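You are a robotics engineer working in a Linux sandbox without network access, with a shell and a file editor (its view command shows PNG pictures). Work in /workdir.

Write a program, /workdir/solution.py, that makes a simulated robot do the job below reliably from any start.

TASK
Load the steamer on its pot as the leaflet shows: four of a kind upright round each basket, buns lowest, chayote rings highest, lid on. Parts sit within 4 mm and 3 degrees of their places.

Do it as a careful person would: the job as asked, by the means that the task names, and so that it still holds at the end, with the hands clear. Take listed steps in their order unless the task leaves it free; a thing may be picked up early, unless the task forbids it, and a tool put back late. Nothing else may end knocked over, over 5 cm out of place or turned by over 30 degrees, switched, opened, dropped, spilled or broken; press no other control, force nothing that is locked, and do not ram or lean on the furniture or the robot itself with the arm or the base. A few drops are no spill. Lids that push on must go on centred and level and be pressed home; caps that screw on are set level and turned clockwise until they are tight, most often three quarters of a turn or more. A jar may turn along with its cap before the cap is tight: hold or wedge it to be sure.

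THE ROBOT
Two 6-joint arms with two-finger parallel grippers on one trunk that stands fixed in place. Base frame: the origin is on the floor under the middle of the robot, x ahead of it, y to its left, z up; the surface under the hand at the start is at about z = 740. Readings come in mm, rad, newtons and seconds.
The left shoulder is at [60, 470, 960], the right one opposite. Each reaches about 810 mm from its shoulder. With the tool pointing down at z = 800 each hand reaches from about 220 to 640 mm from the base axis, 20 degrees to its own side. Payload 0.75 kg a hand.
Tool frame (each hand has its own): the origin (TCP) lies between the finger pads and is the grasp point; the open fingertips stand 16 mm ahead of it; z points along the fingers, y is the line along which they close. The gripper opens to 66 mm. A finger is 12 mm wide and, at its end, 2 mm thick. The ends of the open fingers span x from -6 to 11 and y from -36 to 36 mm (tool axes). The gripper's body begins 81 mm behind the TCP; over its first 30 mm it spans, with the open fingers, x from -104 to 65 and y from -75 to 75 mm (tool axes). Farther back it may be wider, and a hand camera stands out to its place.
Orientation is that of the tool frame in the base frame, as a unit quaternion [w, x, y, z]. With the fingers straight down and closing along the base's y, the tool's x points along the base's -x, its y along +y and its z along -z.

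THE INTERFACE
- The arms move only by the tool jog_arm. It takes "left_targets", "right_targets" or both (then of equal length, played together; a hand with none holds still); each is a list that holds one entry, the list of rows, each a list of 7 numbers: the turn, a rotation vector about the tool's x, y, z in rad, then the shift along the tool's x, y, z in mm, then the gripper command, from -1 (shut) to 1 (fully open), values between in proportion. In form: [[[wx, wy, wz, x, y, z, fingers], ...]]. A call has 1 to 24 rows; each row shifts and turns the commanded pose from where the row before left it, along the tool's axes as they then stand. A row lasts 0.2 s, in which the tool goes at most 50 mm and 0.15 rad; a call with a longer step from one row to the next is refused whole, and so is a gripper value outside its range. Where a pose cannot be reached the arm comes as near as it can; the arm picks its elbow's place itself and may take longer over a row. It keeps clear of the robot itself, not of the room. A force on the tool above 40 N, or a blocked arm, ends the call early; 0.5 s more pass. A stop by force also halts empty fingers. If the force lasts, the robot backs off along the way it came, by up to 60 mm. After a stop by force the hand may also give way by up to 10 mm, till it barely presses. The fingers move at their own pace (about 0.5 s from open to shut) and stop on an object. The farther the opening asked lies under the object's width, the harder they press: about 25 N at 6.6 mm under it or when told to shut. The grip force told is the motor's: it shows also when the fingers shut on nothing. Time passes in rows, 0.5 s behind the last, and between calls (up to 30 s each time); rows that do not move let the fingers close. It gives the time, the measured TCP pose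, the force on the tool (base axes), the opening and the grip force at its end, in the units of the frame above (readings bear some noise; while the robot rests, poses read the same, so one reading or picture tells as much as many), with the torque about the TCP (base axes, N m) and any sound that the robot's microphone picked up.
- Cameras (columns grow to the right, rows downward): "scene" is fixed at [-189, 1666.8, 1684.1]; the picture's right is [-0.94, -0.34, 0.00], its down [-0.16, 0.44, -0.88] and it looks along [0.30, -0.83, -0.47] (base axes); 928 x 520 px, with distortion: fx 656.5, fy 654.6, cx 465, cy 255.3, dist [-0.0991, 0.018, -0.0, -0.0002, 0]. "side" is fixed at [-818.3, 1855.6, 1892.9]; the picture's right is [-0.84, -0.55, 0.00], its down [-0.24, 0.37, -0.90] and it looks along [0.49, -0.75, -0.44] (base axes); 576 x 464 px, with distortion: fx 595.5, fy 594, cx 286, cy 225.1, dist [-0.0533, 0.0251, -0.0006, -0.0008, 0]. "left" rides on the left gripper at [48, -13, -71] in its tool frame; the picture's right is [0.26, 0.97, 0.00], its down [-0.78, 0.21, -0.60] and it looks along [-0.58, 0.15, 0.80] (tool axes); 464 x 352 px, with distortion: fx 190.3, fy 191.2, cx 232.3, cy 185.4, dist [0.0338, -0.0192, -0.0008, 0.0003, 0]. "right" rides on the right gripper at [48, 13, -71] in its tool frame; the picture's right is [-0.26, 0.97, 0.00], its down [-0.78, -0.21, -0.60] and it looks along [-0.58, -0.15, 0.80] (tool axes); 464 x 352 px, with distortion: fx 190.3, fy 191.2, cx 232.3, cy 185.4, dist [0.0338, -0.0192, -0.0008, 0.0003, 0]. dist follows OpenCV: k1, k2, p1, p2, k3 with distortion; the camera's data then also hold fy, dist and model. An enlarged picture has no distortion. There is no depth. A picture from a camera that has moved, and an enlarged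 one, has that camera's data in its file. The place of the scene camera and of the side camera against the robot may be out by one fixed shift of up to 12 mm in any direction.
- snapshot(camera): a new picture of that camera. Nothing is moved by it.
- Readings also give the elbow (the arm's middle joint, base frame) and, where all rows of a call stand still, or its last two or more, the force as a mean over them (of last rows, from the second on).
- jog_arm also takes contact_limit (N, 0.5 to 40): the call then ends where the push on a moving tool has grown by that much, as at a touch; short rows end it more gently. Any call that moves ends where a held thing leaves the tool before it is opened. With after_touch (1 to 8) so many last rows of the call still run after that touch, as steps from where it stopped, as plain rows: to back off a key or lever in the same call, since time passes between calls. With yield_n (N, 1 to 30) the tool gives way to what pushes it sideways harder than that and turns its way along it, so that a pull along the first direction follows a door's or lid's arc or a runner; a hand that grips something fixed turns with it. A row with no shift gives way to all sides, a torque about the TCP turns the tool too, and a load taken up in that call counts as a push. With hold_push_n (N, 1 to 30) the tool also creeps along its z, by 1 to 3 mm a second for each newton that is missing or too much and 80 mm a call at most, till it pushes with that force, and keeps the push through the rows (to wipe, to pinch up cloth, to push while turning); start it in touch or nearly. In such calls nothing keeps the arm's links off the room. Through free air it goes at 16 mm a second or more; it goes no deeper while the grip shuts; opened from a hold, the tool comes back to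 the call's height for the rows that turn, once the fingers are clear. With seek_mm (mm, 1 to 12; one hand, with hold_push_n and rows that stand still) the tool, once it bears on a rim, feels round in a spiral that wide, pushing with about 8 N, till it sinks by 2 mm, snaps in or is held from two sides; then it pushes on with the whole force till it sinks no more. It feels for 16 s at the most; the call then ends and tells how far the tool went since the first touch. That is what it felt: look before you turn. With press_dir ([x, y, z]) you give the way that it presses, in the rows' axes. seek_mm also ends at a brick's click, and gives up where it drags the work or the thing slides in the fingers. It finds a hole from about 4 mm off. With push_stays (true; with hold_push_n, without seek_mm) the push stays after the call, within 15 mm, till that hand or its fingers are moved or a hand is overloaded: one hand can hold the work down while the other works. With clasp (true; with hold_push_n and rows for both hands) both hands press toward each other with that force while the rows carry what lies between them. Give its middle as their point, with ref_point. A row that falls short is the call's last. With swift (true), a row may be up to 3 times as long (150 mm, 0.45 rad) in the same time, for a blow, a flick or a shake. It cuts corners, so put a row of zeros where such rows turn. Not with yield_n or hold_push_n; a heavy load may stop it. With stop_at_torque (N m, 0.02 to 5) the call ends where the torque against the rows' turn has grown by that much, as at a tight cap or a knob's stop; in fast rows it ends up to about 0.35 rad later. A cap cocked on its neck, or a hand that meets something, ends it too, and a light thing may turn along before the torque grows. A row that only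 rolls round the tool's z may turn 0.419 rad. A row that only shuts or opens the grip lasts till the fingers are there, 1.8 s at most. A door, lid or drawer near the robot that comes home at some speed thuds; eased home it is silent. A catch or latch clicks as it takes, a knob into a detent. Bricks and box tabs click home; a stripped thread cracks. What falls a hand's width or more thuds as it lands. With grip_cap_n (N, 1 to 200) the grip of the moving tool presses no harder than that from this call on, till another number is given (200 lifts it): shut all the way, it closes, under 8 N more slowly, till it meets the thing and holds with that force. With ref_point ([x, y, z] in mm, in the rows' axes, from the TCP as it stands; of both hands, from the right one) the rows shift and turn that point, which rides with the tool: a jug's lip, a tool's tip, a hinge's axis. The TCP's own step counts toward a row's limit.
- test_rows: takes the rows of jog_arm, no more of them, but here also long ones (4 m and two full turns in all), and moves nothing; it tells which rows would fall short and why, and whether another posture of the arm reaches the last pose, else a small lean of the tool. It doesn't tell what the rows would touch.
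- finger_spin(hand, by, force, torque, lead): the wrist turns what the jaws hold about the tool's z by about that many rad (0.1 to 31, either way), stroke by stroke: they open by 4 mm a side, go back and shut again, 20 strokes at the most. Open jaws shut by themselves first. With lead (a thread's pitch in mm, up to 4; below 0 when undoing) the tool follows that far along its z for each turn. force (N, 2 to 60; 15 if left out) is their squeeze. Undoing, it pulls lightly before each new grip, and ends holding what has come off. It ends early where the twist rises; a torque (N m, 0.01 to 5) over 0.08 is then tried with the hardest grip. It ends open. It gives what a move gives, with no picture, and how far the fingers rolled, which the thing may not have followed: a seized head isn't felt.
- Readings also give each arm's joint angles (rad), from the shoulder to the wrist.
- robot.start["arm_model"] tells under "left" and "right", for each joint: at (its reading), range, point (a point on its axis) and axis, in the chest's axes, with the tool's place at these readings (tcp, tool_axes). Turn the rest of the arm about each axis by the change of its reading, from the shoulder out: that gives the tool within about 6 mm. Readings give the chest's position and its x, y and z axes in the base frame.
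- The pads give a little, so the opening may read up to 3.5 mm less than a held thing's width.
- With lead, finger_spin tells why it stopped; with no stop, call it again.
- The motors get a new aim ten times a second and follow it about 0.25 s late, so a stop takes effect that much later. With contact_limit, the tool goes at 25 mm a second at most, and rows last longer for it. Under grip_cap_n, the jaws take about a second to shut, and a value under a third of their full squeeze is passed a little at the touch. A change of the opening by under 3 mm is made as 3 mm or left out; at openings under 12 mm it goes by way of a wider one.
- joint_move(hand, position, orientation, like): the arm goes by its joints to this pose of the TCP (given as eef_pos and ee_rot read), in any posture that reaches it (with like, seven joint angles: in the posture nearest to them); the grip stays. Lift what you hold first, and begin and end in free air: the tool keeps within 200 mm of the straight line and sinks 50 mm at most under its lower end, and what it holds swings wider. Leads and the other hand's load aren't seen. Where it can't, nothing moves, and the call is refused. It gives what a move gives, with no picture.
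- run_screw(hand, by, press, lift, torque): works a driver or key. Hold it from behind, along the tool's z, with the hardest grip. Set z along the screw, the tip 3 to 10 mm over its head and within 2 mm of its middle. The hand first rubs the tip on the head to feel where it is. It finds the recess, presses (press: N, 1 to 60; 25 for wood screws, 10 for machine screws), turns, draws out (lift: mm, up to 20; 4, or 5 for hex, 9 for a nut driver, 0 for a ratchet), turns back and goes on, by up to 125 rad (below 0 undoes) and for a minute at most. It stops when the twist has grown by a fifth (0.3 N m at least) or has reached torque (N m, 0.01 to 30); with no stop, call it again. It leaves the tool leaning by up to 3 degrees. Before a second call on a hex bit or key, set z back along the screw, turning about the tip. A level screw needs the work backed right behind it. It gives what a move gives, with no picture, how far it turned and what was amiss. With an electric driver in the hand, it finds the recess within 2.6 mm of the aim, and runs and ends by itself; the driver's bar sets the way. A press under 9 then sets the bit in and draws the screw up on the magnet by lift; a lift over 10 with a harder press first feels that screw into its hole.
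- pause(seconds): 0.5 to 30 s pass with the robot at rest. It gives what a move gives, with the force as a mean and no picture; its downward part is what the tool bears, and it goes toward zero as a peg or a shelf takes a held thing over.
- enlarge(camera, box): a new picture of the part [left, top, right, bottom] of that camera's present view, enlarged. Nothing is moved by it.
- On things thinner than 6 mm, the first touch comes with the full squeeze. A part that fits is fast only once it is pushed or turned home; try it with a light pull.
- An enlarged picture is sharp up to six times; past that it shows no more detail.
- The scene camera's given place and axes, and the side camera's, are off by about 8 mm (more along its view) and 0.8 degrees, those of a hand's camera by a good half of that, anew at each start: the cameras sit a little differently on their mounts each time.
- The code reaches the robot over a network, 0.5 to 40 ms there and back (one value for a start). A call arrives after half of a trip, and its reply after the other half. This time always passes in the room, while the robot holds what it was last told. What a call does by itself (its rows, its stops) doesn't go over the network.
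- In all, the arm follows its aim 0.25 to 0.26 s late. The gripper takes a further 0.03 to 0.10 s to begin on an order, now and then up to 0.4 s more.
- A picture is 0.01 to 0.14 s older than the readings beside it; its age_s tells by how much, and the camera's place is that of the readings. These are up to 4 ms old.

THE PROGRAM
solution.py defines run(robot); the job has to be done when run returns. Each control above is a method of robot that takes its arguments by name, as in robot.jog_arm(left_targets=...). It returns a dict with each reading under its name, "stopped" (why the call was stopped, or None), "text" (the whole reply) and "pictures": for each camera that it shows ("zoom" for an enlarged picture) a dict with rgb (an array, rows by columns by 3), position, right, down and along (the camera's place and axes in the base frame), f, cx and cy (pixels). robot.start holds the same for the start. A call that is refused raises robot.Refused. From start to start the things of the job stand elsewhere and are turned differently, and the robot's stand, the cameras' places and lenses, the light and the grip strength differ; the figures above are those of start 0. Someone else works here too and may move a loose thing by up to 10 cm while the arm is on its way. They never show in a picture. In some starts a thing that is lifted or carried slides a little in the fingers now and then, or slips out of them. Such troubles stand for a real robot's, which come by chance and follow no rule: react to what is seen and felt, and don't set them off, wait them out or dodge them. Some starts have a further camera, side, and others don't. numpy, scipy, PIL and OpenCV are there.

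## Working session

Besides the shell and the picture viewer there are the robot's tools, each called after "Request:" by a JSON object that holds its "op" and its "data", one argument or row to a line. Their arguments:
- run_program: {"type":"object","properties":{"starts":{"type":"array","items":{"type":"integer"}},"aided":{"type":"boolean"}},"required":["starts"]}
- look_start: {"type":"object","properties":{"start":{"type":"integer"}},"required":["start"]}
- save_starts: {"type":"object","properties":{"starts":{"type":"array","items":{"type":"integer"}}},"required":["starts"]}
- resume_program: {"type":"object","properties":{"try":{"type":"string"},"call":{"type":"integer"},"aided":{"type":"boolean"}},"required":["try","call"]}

Start 0 reads:
t: 0.0
left_eef_pos: [280.1, 72.5, 1054.8]
left_ee_rot: [-0.006, 0.002, 1.0, 0.01]
left_ft_force: [0.0, -0.5, 0.0]
left_torque: [0.05, 0.0, 0.02]
left_gripper_width: 65.9
left_gripper_force: 0.0
left_joint angles: [1.065, 0.36, 0.0, 1.096, 0.002, 1.71, 1.061]
left_elbow: [138.0, 329.2, 1220.0]
right_eef_pos: [298.7, -189.5, 1091.0]
right_ee_rot: [-0.005, -0.002, 1.0, -0.008]
right_ft_force: [0.2, 0.0, 0.0]
right_torque: [0.0, -0.03, 0.01]
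right_gripper_width: 65.9
right_gripper_force: 0.1
right_joint angles: [0.866, 0.049, 0.0, 1.408, -0.002, 1.703, 0.862]
right_elbow: [107.9, -413.8, 1257.0]
chest position: [0.0, 0.1, 960.0]
chest axes: [[1.0, 0.0, 0.0], [0.0, 1.0, 0.0], [0.0, 0.0, 1.0]]
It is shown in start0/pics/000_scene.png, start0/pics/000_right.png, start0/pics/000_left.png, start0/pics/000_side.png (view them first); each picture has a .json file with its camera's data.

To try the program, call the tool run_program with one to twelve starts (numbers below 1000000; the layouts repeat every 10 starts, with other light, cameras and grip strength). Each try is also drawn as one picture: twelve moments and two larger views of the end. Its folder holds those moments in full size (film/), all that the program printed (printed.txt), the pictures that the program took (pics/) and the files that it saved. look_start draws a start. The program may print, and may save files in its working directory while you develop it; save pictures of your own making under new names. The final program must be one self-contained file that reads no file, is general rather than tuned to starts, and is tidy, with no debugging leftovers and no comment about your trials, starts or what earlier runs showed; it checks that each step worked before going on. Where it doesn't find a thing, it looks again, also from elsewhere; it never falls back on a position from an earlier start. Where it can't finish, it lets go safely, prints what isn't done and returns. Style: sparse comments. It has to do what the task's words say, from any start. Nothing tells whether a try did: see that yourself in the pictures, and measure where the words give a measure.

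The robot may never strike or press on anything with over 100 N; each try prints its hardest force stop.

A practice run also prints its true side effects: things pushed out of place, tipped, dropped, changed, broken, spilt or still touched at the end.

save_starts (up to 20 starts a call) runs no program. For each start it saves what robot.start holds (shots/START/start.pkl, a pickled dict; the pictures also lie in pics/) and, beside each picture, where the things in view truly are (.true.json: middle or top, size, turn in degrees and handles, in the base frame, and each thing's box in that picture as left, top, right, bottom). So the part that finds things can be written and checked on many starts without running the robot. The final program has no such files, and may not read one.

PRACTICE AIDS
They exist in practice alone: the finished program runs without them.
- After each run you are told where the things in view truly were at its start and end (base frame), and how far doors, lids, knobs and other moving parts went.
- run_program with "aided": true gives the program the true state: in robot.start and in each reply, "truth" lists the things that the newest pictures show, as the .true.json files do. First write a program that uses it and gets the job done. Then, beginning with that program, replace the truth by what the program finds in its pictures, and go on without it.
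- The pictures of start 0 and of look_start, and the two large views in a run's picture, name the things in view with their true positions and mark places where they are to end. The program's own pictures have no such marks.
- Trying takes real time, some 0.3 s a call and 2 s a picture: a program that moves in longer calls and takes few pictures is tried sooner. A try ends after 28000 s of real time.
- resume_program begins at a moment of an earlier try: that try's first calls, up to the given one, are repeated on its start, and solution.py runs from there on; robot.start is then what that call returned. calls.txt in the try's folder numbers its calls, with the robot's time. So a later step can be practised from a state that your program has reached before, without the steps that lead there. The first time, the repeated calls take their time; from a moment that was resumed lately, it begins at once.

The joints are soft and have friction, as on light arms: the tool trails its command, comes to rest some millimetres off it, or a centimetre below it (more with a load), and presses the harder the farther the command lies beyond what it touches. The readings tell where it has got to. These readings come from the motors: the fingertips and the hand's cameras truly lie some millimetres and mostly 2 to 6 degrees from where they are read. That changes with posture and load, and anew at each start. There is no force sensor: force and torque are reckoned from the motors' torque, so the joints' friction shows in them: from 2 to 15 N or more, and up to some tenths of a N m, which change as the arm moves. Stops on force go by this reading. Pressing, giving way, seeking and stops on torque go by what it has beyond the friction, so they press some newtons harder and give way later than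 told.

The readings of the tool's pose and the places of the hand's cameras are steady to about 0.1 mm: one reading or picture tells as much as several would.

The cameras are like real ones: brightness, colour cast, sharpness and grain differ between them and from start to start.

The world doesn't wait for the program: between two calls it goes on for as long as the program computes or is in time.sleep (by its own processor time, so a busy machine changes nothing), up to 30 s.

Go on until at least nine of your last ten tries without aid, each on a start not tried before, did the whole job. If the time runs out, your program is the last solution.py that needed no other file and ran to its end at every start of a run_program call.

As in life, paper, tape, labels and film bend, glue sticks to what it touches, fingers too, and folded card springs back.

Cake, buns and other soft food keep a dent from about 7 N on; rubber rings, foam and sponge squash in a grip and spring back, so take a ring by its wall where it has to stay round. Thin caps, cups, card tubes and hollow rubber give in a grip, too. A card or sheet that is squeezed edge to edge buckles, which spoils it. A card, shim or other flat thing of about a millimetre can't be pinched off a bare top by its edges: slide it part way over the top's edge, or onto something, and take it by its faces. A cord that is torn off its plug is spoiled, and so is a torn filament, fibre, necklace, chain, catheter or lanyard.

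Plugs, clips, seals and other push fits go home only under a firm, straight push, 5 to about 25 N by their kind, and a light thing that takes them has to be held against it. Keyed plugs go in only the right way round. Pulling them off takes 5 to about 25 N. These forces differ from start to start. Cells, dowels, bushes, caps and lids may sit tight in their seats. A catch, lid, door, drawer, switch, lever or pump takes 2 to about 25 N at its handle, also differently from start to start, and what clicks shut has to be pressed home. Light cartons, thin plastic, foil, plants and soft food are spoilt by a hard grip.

```bash
cd /workdir; ls -laR . | head -50; cat start0/pics/*.json; nproc; free -g; python3 -c "import numpy, scipy, cv2, PIL; print(numpy.__version__, scipy.__version__, cv2.__version__, PIL.__version__)"; python3 --version
```

```text
.:
total 16
drwxr-xr-x  4 agent agent 4096 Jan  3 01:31 .
drwxr-xr-x 22 root  root  4096 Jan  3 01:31 ..
drwxr-xr-x  2 agent agent 4096 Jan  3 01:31 pics
drwxr-xr-x  3 agent agent 4096 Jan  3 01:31 start0

./pics:
total 8
drwxr-xr-x 2 agent agent 4096 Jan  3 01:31 .
drwxr-xr-x 4 agent agent 4096 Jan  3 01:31 ..

./start0:
total 12
drwxr-xr-x 3 agent agent 4096 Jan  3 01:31 .
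drwxr-xr-x 4 agent agent 4096 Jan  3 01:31 ..
drwxr-xr-x 2 agent agent 4096 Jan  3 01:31 pics

./start0/pics:
total 1544
drwxr-xr-x 2 agent agent   4096 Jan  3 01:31 .
drwxr-xr-x 3 agent agent   4096 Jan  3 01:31 ..
-rw-r--r-- 1 agent agent    274 Jan  1  1970 000_left.json
-rw-r--r-- 1 agent agent 235521 Jan  1  1970 000_left.png
-rw-r--r-- 1 agent agent    276 Jan  1  1970 000_right.json
-rw-r--r-- 1 agent agent 253602 Jan  1  1970 000_right.png
-rw-r--r-- 1 agent agent    272 Jan  1  1970 000_scene.json
-rw-r--r-- 1 agent agent 649332 Jan  1  1970 000_scene.png
-rw-r--r-- 1 agent agent    279 Jan  1  1970 000_side.json
-rw-r--r-- 1 agent agent 410801 Jan  1  1970 000_side.png
{"position": [232.9, 58.0, 1126.6], "right": [-0.2523, 0.9674, 0.0216], "down": [0.7836, 0.1912, 0.5911], "along": [0.5677, 0.1661, -0.8063], "f": 190.3, "cx": 232.3, "cy": 185.4, "fy": 191.2, "dist": [0.0338, -0.0192, -0.0008, 0.0003, 0], "model": "radial", "age_s": 0.051}{"position": [251.1, -175.0, 1160.9], "right": [0.2537, 0.9671, -0.019], "down": [0.7826, -0.1937, 0.5916], "along": [0.5685, -0.1649, -0.806], "f": 190.3, "cx": 232.3, "cy": 185.4, "fy": 191.2, "dist": [0.0338, -0.0192, -0.0008, 0.0003, 0], "model": "radial", "age_s": 0.049}{"position": [-189.0, 1666.8, 1684.1], "right": [-0.9405, -0.3397, 0.0], "down": [-0.1593, 0.4411, -0.8832], "along": [0.3, -0.8307, -0.4689], "f": 656.5, "cx": 465.0, "cy": 255.3, "fy": 654.6, "dist": [-0.0991, 0.018, -0.0, -0.0002, 0], "model": "radial", "age_s": 0.049}{"position": [-818.3, 1855.6, 1892.9], "right": [-0.8352, -0.5499, 0.0], "down": [-0.2432, 0.3693, -0.8969], "along": [0.4932, -0.7491, -0.4422], "f": 595.5, "cx": 286.0, "cy": 225.1, "fy": 594.0, "dist": [-0.0533, 0.0251, -0.0006, -0.0008, 0], "model": "radial", "age_s": 0.035}2
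               total        used        free      shared  buff/cache   available
Mem:               3           0           3           0           0           3
Swap:              0           0           0
2.3.5 1.16.1 4.12.0 12.3.0
Python 3.13.15
```

View /workdir/start0/pics/000_scene.png

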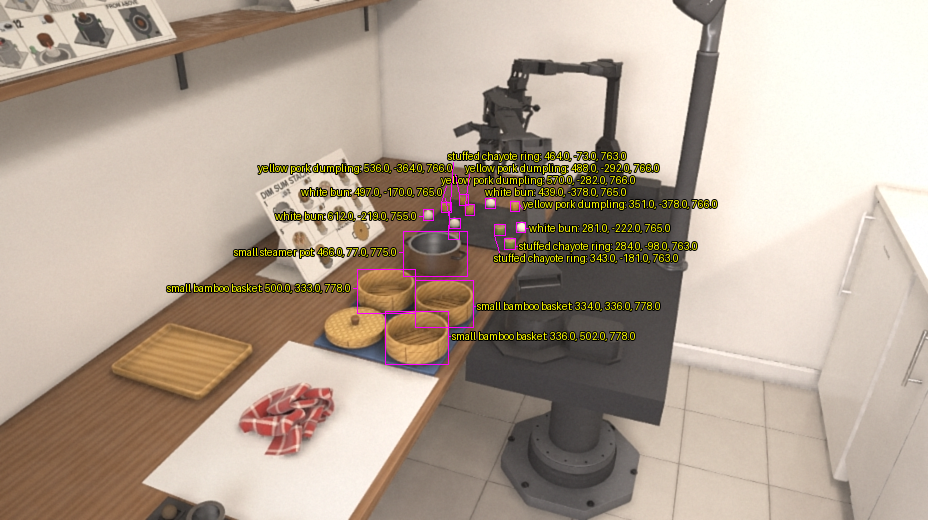

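View /workdir/start0/pics/000_right.png

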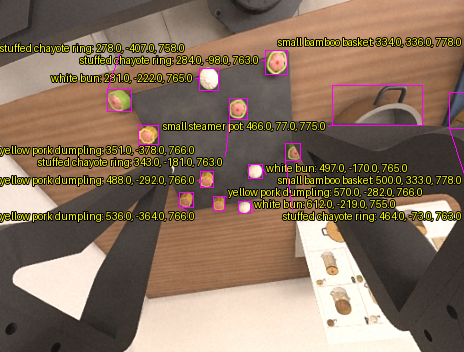

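View /workdir/start0/pics/000_left.png

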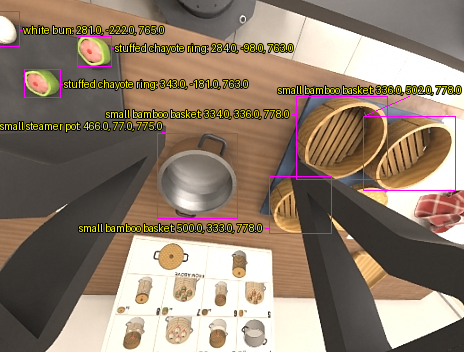

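View /workdir/start0/pics/000_side.png

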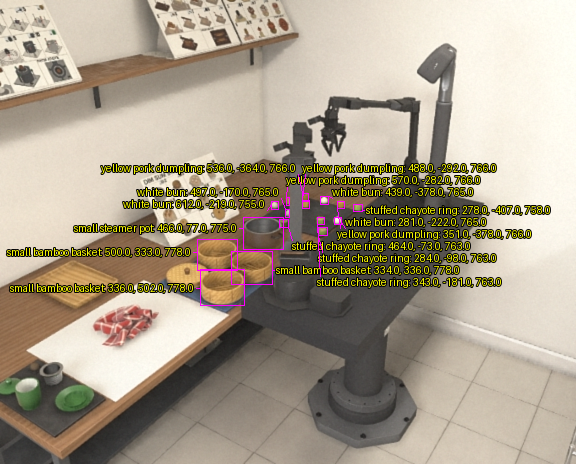

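Request:
{"op": "save_starts", "data": {
  "starts": [0,1,2,3,4,5,6,7,8,9,10,11,12,13,14,15,16,17,18,19]
}}

```text
shots/0: start.pkl, pics/000_scene.true.json, pics/000_right.true.json, pics/000_left.true.json, pics/000_side.true.json
shots/1: start.pkl, pics/000_scene.true.json, pics/000_right.true.json, pics/000_left.true.json, pics/000_side.true.json
shots/2: start.pkl, pics/000_scene.true.json, pics/000_right.true.json, pics/000_left.true.json, pics/000_side.true.json
shots/3: start.pkl, pics/000_scene.true.json, pics/000_right.true.json, pics/000_left.true.json, pics/000_side.true.json
shots/4: start.pkl, pics/000_scene.true.json, pics/000_right.true.json, pics/000_left.true.json, pics/000_side.true.json
shots/5: start.pkl, pics/000_scene.true.json, pics/000_right.true.json, pics/000_left.true.json, pics/000_side.true.json
shots/6: start.pkl, pics/000_scene.true.json, pics/000_right.true.json, pics/000_left.true.json, pics/000_side.true.json
shots/7: start.pkl, pics/000_scene.true.json, pics/000_right.true.json, pics/000_left.true.json, pics/000_side.true.json
shots/8: start.pkl, pics/000_scene.true.json, pics/000_right.true.json, pics/000_left.true.json, pics/000_side.true.json
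shots/9: start.pkl, pics/000_scene.true.json, pics/000_right.true.json, pics/000_left.true.json, pics/000_side.true.json
shots/10: start.pkl, pics/000_scene.true.json, pics/000_right.true.json, pics/000_left.true.json, pics/000_side.true.json
shots/11: start.pkl, pics/000_scene.true.json, pics/000_right.true.json, pics/000_left.true.json, pics/000_side.true.json
shots/12: start.pkl, pics/000_scene.true.json, pics/000_right.true.json, pics/000_left.true.json, pics/000_side.true.json
shots/13: start.pkl, pics/000_scene.true.json, pics/000_right.true.json, pics/000_left.true.json, pics/000_side.true.json
shots/14: start.pkl, pics/000_scene.true.json, pics/000_right.true.json, pics/000_left.true.json, pics/000_side.true.json
shots/15: start.pkl, pics/000_scene.true.json, pics/000_right.true.json, pics/000_left.true.json, pics/000_side.true.json
shots/16: start.pkl, pics/000_scene.true.json, pics/000_right.true.json, pics/000_left.true.json, pics/000_side.true.json
shots/17: start.pkl, pics/000_scene.true.json, pics/000_right.true.json, pics/000_left.true.json, pics/000_side.true.json
shots/18: start.pkl, pics/000_scene.true.json, pics/000_right.true.json, pics/000_left.true.json, pics/000_side.true.json
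shots/19: start.pkl, pics/000_scene.true.json, pics/000_right.true.json, pics/000_left.true.json, pics/000_side.true.json
```

Request:
{"op": "look_start", "data": {
  "start": 1
}}

```text
t: 0.0
left_eef_pos: [278.1, 80.0, 1059.4]
left_ee_rot: [-0.006, 0.002, 1.0, 0.01]
left_ft_force: [-0.3, -0.1, 0.0]
left_torque: [-0.02, -0.02, 0.0]
left_gripper_width: 65.9
left_gripper_force: 0.0
left_joint angles: [1.061, 0.332, 0.0, 1.121, 0.002, 1.714, 1.056]
left_elbow: [135.0, 335.8, 1224.2]
right_eef_pos: [313.3, -163.8, 1082.7]
right_ee_rot: [-0.007, -0.003, 1.0, -0.009]
right_ft_force: [0.0, -0.2, -0.8]
right_torque: [-0.01, -0.02, -0.01]
right_gripper_width: 65.9
right_gripper_force: 0.1
right_joint angles: [0.881, 0.15, 0.0, 1.306, 0.0, 1.709, 0.874]
right_elbow: [125.9, -390.1, 1248.0]
chest position: [-0.1, 0.1, 960.0]
chest axes: [[1.0, 0.0004, 0.0], [-0.0004, 1.0, 0.0], [0.0, 0.0, 1.0]]
pictures: runs/002_start1/pics/000_scene.png, runs/002_start1/pics/000_right.png, runs/002_start1/pics/000_left.png, runs/002_start1/pics/000_side.png
```

```bash
cd /workdir; ls shots/0 shots/0/pics; cat shots/0/pics/000_scene.true.json; echo; cat shots/0/pics/000_left.true.json; python3 -c "
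import pickle
d=pickle.load(open('shots/0/start.pkl','rb'))
for k,v in d.items():
    if k=='pictures':
        for c,p in v.items(): print(c,{kk:(vv if kk!='rgb' else vv.shape) for kk,vv in p.items()})
    else: print(k,repr(v))
"
```

```text
shots/0:
pics
start.pkl

shots/0/pics:
000_left.json
000_left.png
000_left.true.json
000_right.json
000_right.png
000_right.true.json
000_scene.json
000_scene.png
000_scene.true.json
000_side.json
000_side.png
000_side.true.json
{"time_s": 0.0, "things": [{"name": "small steamer pot", "centre": [466.0, 77.0, 775.0], "size": [213.0, 154.0, 70.0], "yaw": -11.0, "tilt": 0, "foot_top_z": [740.0, 810.0], "box": [403, 231, 467, 276]}, {"name": "small bamboo basket", "centre": [334.0, 336.0, 778.0], "size": [150.0, 150.0, 56.0], "yaw": -91.0, "tilt": 0, "foot_top_z": [750.0, 806.0], "box": [415, 280, 473, 327]}, {"name": "white bun", "centre": [497.0, -170.0, 765.0], "size": [35.0, 33.0, 30.0], "yaw": -8.0, "tilt": 0, "foot_top_z": [750.0, 780.0], "box": [449, 218, 460, 228]}, {"name": "white bun", "centre": [281.0, -222.0, 765.0], "size": [35.0, 33.0, 30.0], "yaw": 173.0, "tilt": 0, "foot_top_z": [750.0, 780.0], "box": [516, 222, 525, 232]}, {"name": "white bun", "centre": [612.0, -219.0, 755.0], "size": [35.0, 33.0, 30.0], "yaw": 43.0, "tilt": 0, "foot_top_z": [740.0, 770.0], "box": [423, 209, 433, 220]}, {"name": "white bun", "centre": [439.0, -378.0, 765.0], "size": [35.0, 33.0, 30.0], "yaw": 111.0, "tilt": 0, "foot_top_z": [750.0, 780.0], "box": [485, 198, 495, 208]}, {"name": "small bamboo basket", "centre": [500.0, 333.0, 778.0], "size": [150.0, 150.0, 56.0], "yaw": -66.0, "tilt": 0, "foot_top_z": [750.0, 806.0], "box": [357, 269, 415, 313]}, {"name": "yellow pork dumpling", "centre": [570.0, -282.0, 766.0], "size": [31.0, 31.0, 32.0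], "yaw": 102.0, "tilt": 0, "foot_top_z": [750.0, 782.0], "box": [441, 202, 451, 212]}, {"name": "yellow pork dumpling", "centre": [488.0, -292.0, 766.0], "size": [31.0, 31.0, 32.0], "yaw": 87.0, "tilt": 0, "foot_top_z": [750.0, 782.0], "box": [465, 204, 474, 215]}, {"name": "yellow pork dumpling", "centre": [351.0, -378.0, 766.0], "size": [31.0, 31.0, 32.0], "yaw": 96.0, "tilt": 0, "foot_top_z": [750.0, 782.0], "box": [510, 201, 519, 211]}, {"name": "yellow pork dumpling", "centre": [536.0, -364.0, 766.0], "size": [31.0, 31.0, 32.0], "yaw": -62.0, "tilt": 0, "foot_top_z": [750.0, 782.0], "box": [459, 194, 468, 205]}, {"name": "small bamboo basket", "centre": [336.0, 502.0, 778.0], "size": [150.0, 150.0, 56.0], "yaw": -41.0, "tilt": 0, "foot_top_z": [750.0, 806.0], "box": [385, 311, 448, 364]}, {"name": "stuffed chayote ring", "centre": [464.0, -73.0, 763.0], "size": [34.0, 34.0, 27.0], "yaw": 30.0, "tilt": 0, "foot_top_z": [750.0, 777.0], "box": [448, 231, 459, 239]}, {"name": "stuffed chayote ring", "centre": [284.0, -98.0, 763.0], "size": [34.0, 34.0, 27.0], "yaw": -69.0, "tilt": 0, "foot_top_z": [750.0, 777.0], "box": [504, 238, 515, 249]}, {"name": "stuffed chayote ring", "centre": [343.0, -181.0, 763.0], "size": [34.0, 34.0, 27.0], "yaw": -39.0, "tilt": 0, "foot_top_z": [750.0, 777.0], "box": [494, 224, 505, 235]}, {"name": "stuffed chayote ring", "centre": [278.0, -407.0, 758.0], "size": [34.0, 34.0, 27.0], "yaw": 35.0, "tilt": 20, "foot_top_z": [737.0, 779.0]}]}
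{"time_s": 0.0, "things": [{"name": "small steamer pot", "centre": [466.0, 77.0, 775.0], "size": [213.0, 154.0, 70.0], "yaw": -11.0, "tilt": 0, "foot_top_z": [740.0, 810.0], "box": [157, 133, 237, 218]}, {"name": "small bamboo basket", "centre": [334.0, 336.0, 778.0], "size": [150.0, 150.0, 56.0], "yaw": -91.0, "tilt": 0, "foot_top_z": [750.0, 806.0], "box": [296, 96, 387, 179]}, {"name": "white bun", "centre": [497.0, -170.0, 765.0], "size": [35.0, 33.0, 30.0], "yaw": -8.0, "tilt": 0, "foot_top_z": [750.0, 780.0]}, {"name": "white bun", "centre": [281.0, -222.0, 765.0], "size": [35.0, 33.0, 30.0], "yaw": 173.0, "tilt": 0, "foot_top_z": [750.0, 780.0], "box": [-15, 11, 19, 46]}, {"name": "white bun", "centre": [612.0, -219.0, 755.0], "size": [35.0, 33.0, 30.0], "yaw": 43.0, "tilt": 0, "foot_top_z": [740.0, 770.0]}, {"name": "white bun", "centre": [439.0, -378.0, 765.0], "size": [35.0, 33.0, 30.0], "yaw": 111.0, "tilt": 0, "foot_top_z": [750.0, 780.0]}, {"name": "small bamboo basket", "centre": [500.0, 333.0, 778.0], "size": [150.0, 150.0, 56.0], "yaw": -66.0, "tilt": 0, "foot_top_z": [750.0, 806.0], "box": [269, 176, 331, 233]}, {"name": "yellow pork dumpling", "centre": [570.0, -282.0, 766.0], "size": [31.0, 31.0, 32.0], "yaw": 102.0, "tilt": 0, "foot_top_z": [750.0, 782.0]}, {"name": "yellow pork dumpling", "centre": [488.0, -292.0, 766.0], "size": [31.0, 31.0, 32.0], "yaw": 87.0, "tilt": 0, "foot_top_z": [750.0, 782.0]}, {"name": "yellow pork dumpling", "centre": [351.0, -378.0, 766.0], "size": [31.0, 31.0, 32.0], "yaw": 96.0, "tilt": 0, "foot_top_z": [750.0, 782.0]}, {"name": "yellow pork dumpling", "centre": [536.0, -364.0, 766.0], "size": [31.0, 31.0, 32.0], "yaw": -62.0, "tilt": 0, "foot_top_z": [750.0, 782.0]}, {"name": "small bamboo basket", "centre": [336.0, 502.0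, 778.0], "size": [150.0, 150.0, 56.0], "yaw": -41.0, "tilt": 0, "foot_top_z": [750.0, 806.0], "box": [363, 116, 455, 190]}, {"name": "stuffed chayote ring", "centre": [464.0, -73.0, 763.0], "size": [34.0, 34.0, 27.0], "yaw": 30.0, "tilt": 0, "foot_top_z": [750.0, 777.0]}, {"name": "stuffed chayote ring", "centre": [284.0, -98.0, 763.0], "size": [34.0, 34.0, 27.0], "yaw": -69.0, "tilt": 0, "foot_top_z": [750.0, 777.0], "box": [77, 36, 111, 66]}, {"name": "stuffed chayote ring", "centre": [343.0, -181.0, 763.0], "size": [34.0, 34.0, 27.0], "yaw": -39.0, "tilt": 0, "foot_top_z": [750.0, 777.0], "box": [24, 69, 60, 97]}, {"name": "stuffed chayote ring", "centre": [278.0, -407.0, 758.0], "size": [34.0, 34.0, 27.0], "yaw": 35.0, "tilt": 20, "foot_top_z": [737.0, 779.0]}]}stopped None
text 't: 0.0\nleft_eef_pos: [280.1, 72.5, 1054.8]\nleft_ee_rot: [-0.006, 0.002, 1.0, 0.01]\nleft_ft_force: [0.0, -0.5, 0.0]\nleft_torque: [0.05, 0.0, 0.02]\nleft_gripper_width: 65.9\nleft_gripper_force: 0.0\nleft_joint angles: [1.065, 0.36, 0.0, 1.096, 0.002, 1.71, 1.061]\nleft_elbow: [138.0, 329.2, 1220.0]\nright_eef_pos: [298.7, -189.5, 1091.0]\nright_ee_rot: [-0.005, -0.002, 1.0, -0.008]\nright_ft_force: [0.2, 0.0, 0.0]\nright_torque: [0.0, -0.03, 0.01]\nright_gripper_width: 65.9\nright_gripper_force: 0.1\nright_joint angles: [0.866, 0.049, 0.0, 1.408, -0.002, 1.703, 0.862]\nright_elbow: [107.9, -413.8, 1257.0]\nchest position: [0.0, 0.1, 960.0]\nchest axes: [[1.0, 0.0, 0.0], [0.0, 1.0, 0.0], [0.0, 0.0, 1.0]]'
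t 0.0
left_eef_pos [280.1, 72.5, 1054.8]
left_ee_rot [-0.006, 0.002, 1.0, 0.01]
left_ft_force [0.0, -0.5, 0.0]
left_torque [0.05, 0.0, 0.02]
left_gripper_width 65.9
left_gripper_force 0.0
left_joint angles [1.065, 0.36, 0.0, 1.096, 0.002, 1.71, 1.061]
left_elbow [138.0, 329.2, 1220.0]
right_eef_pos [298.7, -189.5, 1091.0]
right_ee_rot [-0.005, -0.002, 1.0, -0.008]
right_ft_force [0.2, 0.0, 0.0]
right_torque [0.0, -0.03, 0.01]
right_gripper_width 65.9
right_gripper_force 0.1
right_joint angles [0.866, 0.049, 0.0, 1.408, -0.002, 1.703, 0.862]
right_elbow [107.9, -413.8, 1257.0]
chest position [0.0, 0.1, 960.0]
chest axes [[1.0, 0.0, 0.0], [0.0, 1.0, 0.0], [0.0, 0.0, 1.0]]
scene {'position': array([-189. , 1666.8, 1684.1]), 'right': array([-0.9405, -0.3397,  0.    ]), 'down': array([-0.1593,  0.4411, -0.8832]), 'along': array([ 0.3   , -0.8307, -0.4689]), 'f': 656.5, 'cx': 465.0, 'cy': 255.3, 'fy': 654.6, 'dist': array([-0.0991,  0.018 , -0.    , -0.0002,  0.    ]), 'model': 'radial', 'age_s': 0.049, 'rgb': (520, 928, 3)}
right {'position': array([ 251.1, -175. , 1160.9]), 'right': array([ 0.2537,  0.9671, -0.019 ]), 'down': array([ 0.7826, -0.1937,  0.5916]), 'along': array([ 0.5685, -0.1649, -0.806 ]), 'f': 190.3, 'cx': 232.3, 'cy': 185.4, 'fy': 191.2, 'dist': array([ 0.0338, -0.0192, -0.0008,  0.0003,  0.    ]), 'model': 'radial', 'age_s': 0.049, 'rgb': (352, 464, 3)}
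left {'position': array([ 232.9,   58. , 1126.6]), 'right': array([-0.2523,  0.9674,  0.0216]), 'down': array([0.7836, 0.1912, 0.5911]), 'along': array([ 0.5677,  0.1661, -0.8063]), 'f': 190.3, 'cx': 232.3, 'cy': 185.4, 'fy': 191.2, 'dist': array([ 0.0338, -0.0192, -0.0008,  0.0003,  0.    ]), 'model': 'radial', 'age_s': 0.051, 'rgb': (352, 464, 3)}
side {'position': array([-818.3, 1855.6, 1892.9]), 'right': array([-0.8352, -0.5499,  0.    ]), 'down': array([-0.2432,  0.3693, -0.8969]), 'along': array([ 0.4932, -0.7491, -0.4422]), 'f': 595.5, 'cx': 286.0, 'cy': 225.1, 'fy': 594.0, 'dist': array([-0.0533,  0.0251, -0.0006, -0.0008,  0.    ]), 'model': 'radial', 'age_s': 0.035, 'rgb': (464, 576, 3)}
arm_model {'left': {'at': [1.0643, 0.35954, 0.0, 1.09537, 0.00192, 1.71077, 1.06064], 'range': [[-3.05433, 3.05433], [-1.81514, 1.22173], [0.0, 0.0], [0.03491, 3.10669], [-3.05433, 3.05433], [-1.8326, 2.19911], [-3.05433, 3.05433]], 'point': [[60.0, 470.0, -48.0], [60.0, 470.0, 0.0], [60.0, 470.0, 0.0], [138.2, 328.9, 259.9], [234.6, 155.2, 283.0], [282.8, 68.4, 294.6], [281.4, 70.5, 189.8]], 'axis': [[0.0, 0.0, -1.0], [0.8745, 0.4851, 0.0], [0.0, 0.0, 0.0], [0.8745, 0.4851, 0.0], [-0.4818, 0.8686, -0.1157], [0.8746, 0.4849, -0.0019], [0.0133, -0.0201, 0.9997]], 'slides': [False, False, False, False, False, False, False], 'tcp': [280.2, 72.4, 94.9], 'tool_axes': [[-0.9999, 0.003, 0.0126], [0.0032, 0.9998, 0.02], [-0.0125, 0.0201, -0.9997]]}, 'right': {'at': [0.86621, 0.04869, 0.0, 1.40866, -0.00122, 1.70414, 0.86254], 'range': [[-3.05433, 3.05433], [-1.81514, 1.22173], [0.0, 0.0], [0.03491, 3.10669], [-3.05433, 3.05433], [-1.8326, 2.19911], [-3.05433, 3.05433]], 'point': [[60.0, -470.0, -48.1], [60.0, -470.0, 0.0], [60.0, -470.0, 0.0], [108.0, -413.6, 296.7], [236.7, -262.2, 319.4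], [301.0, -186.5, 330.7], [299.8, -188.1, 226.0]], 'axis': [[0.0, 0.0, 1.0], [-0.7619, 0.6477, 0.0], [0.0, 0.0, 0.0], [-0.7619, 0.6477, 0.0], [0.6435, 0.757, 0.1132], [-0.7618, 0.6478, -0.0013], [-0.0119, -0.016, -0.9998]], 'slides': [False, False, False, False, False, False, False], 'tcp': [298.7, -189.6, 131.0], 'tool_axes': [[-0.9999, -0.0026, 0.0112], [-0.0028, 0.9999, -0.0159], [-0.0111, -0.016, -0.9998]]}}
```

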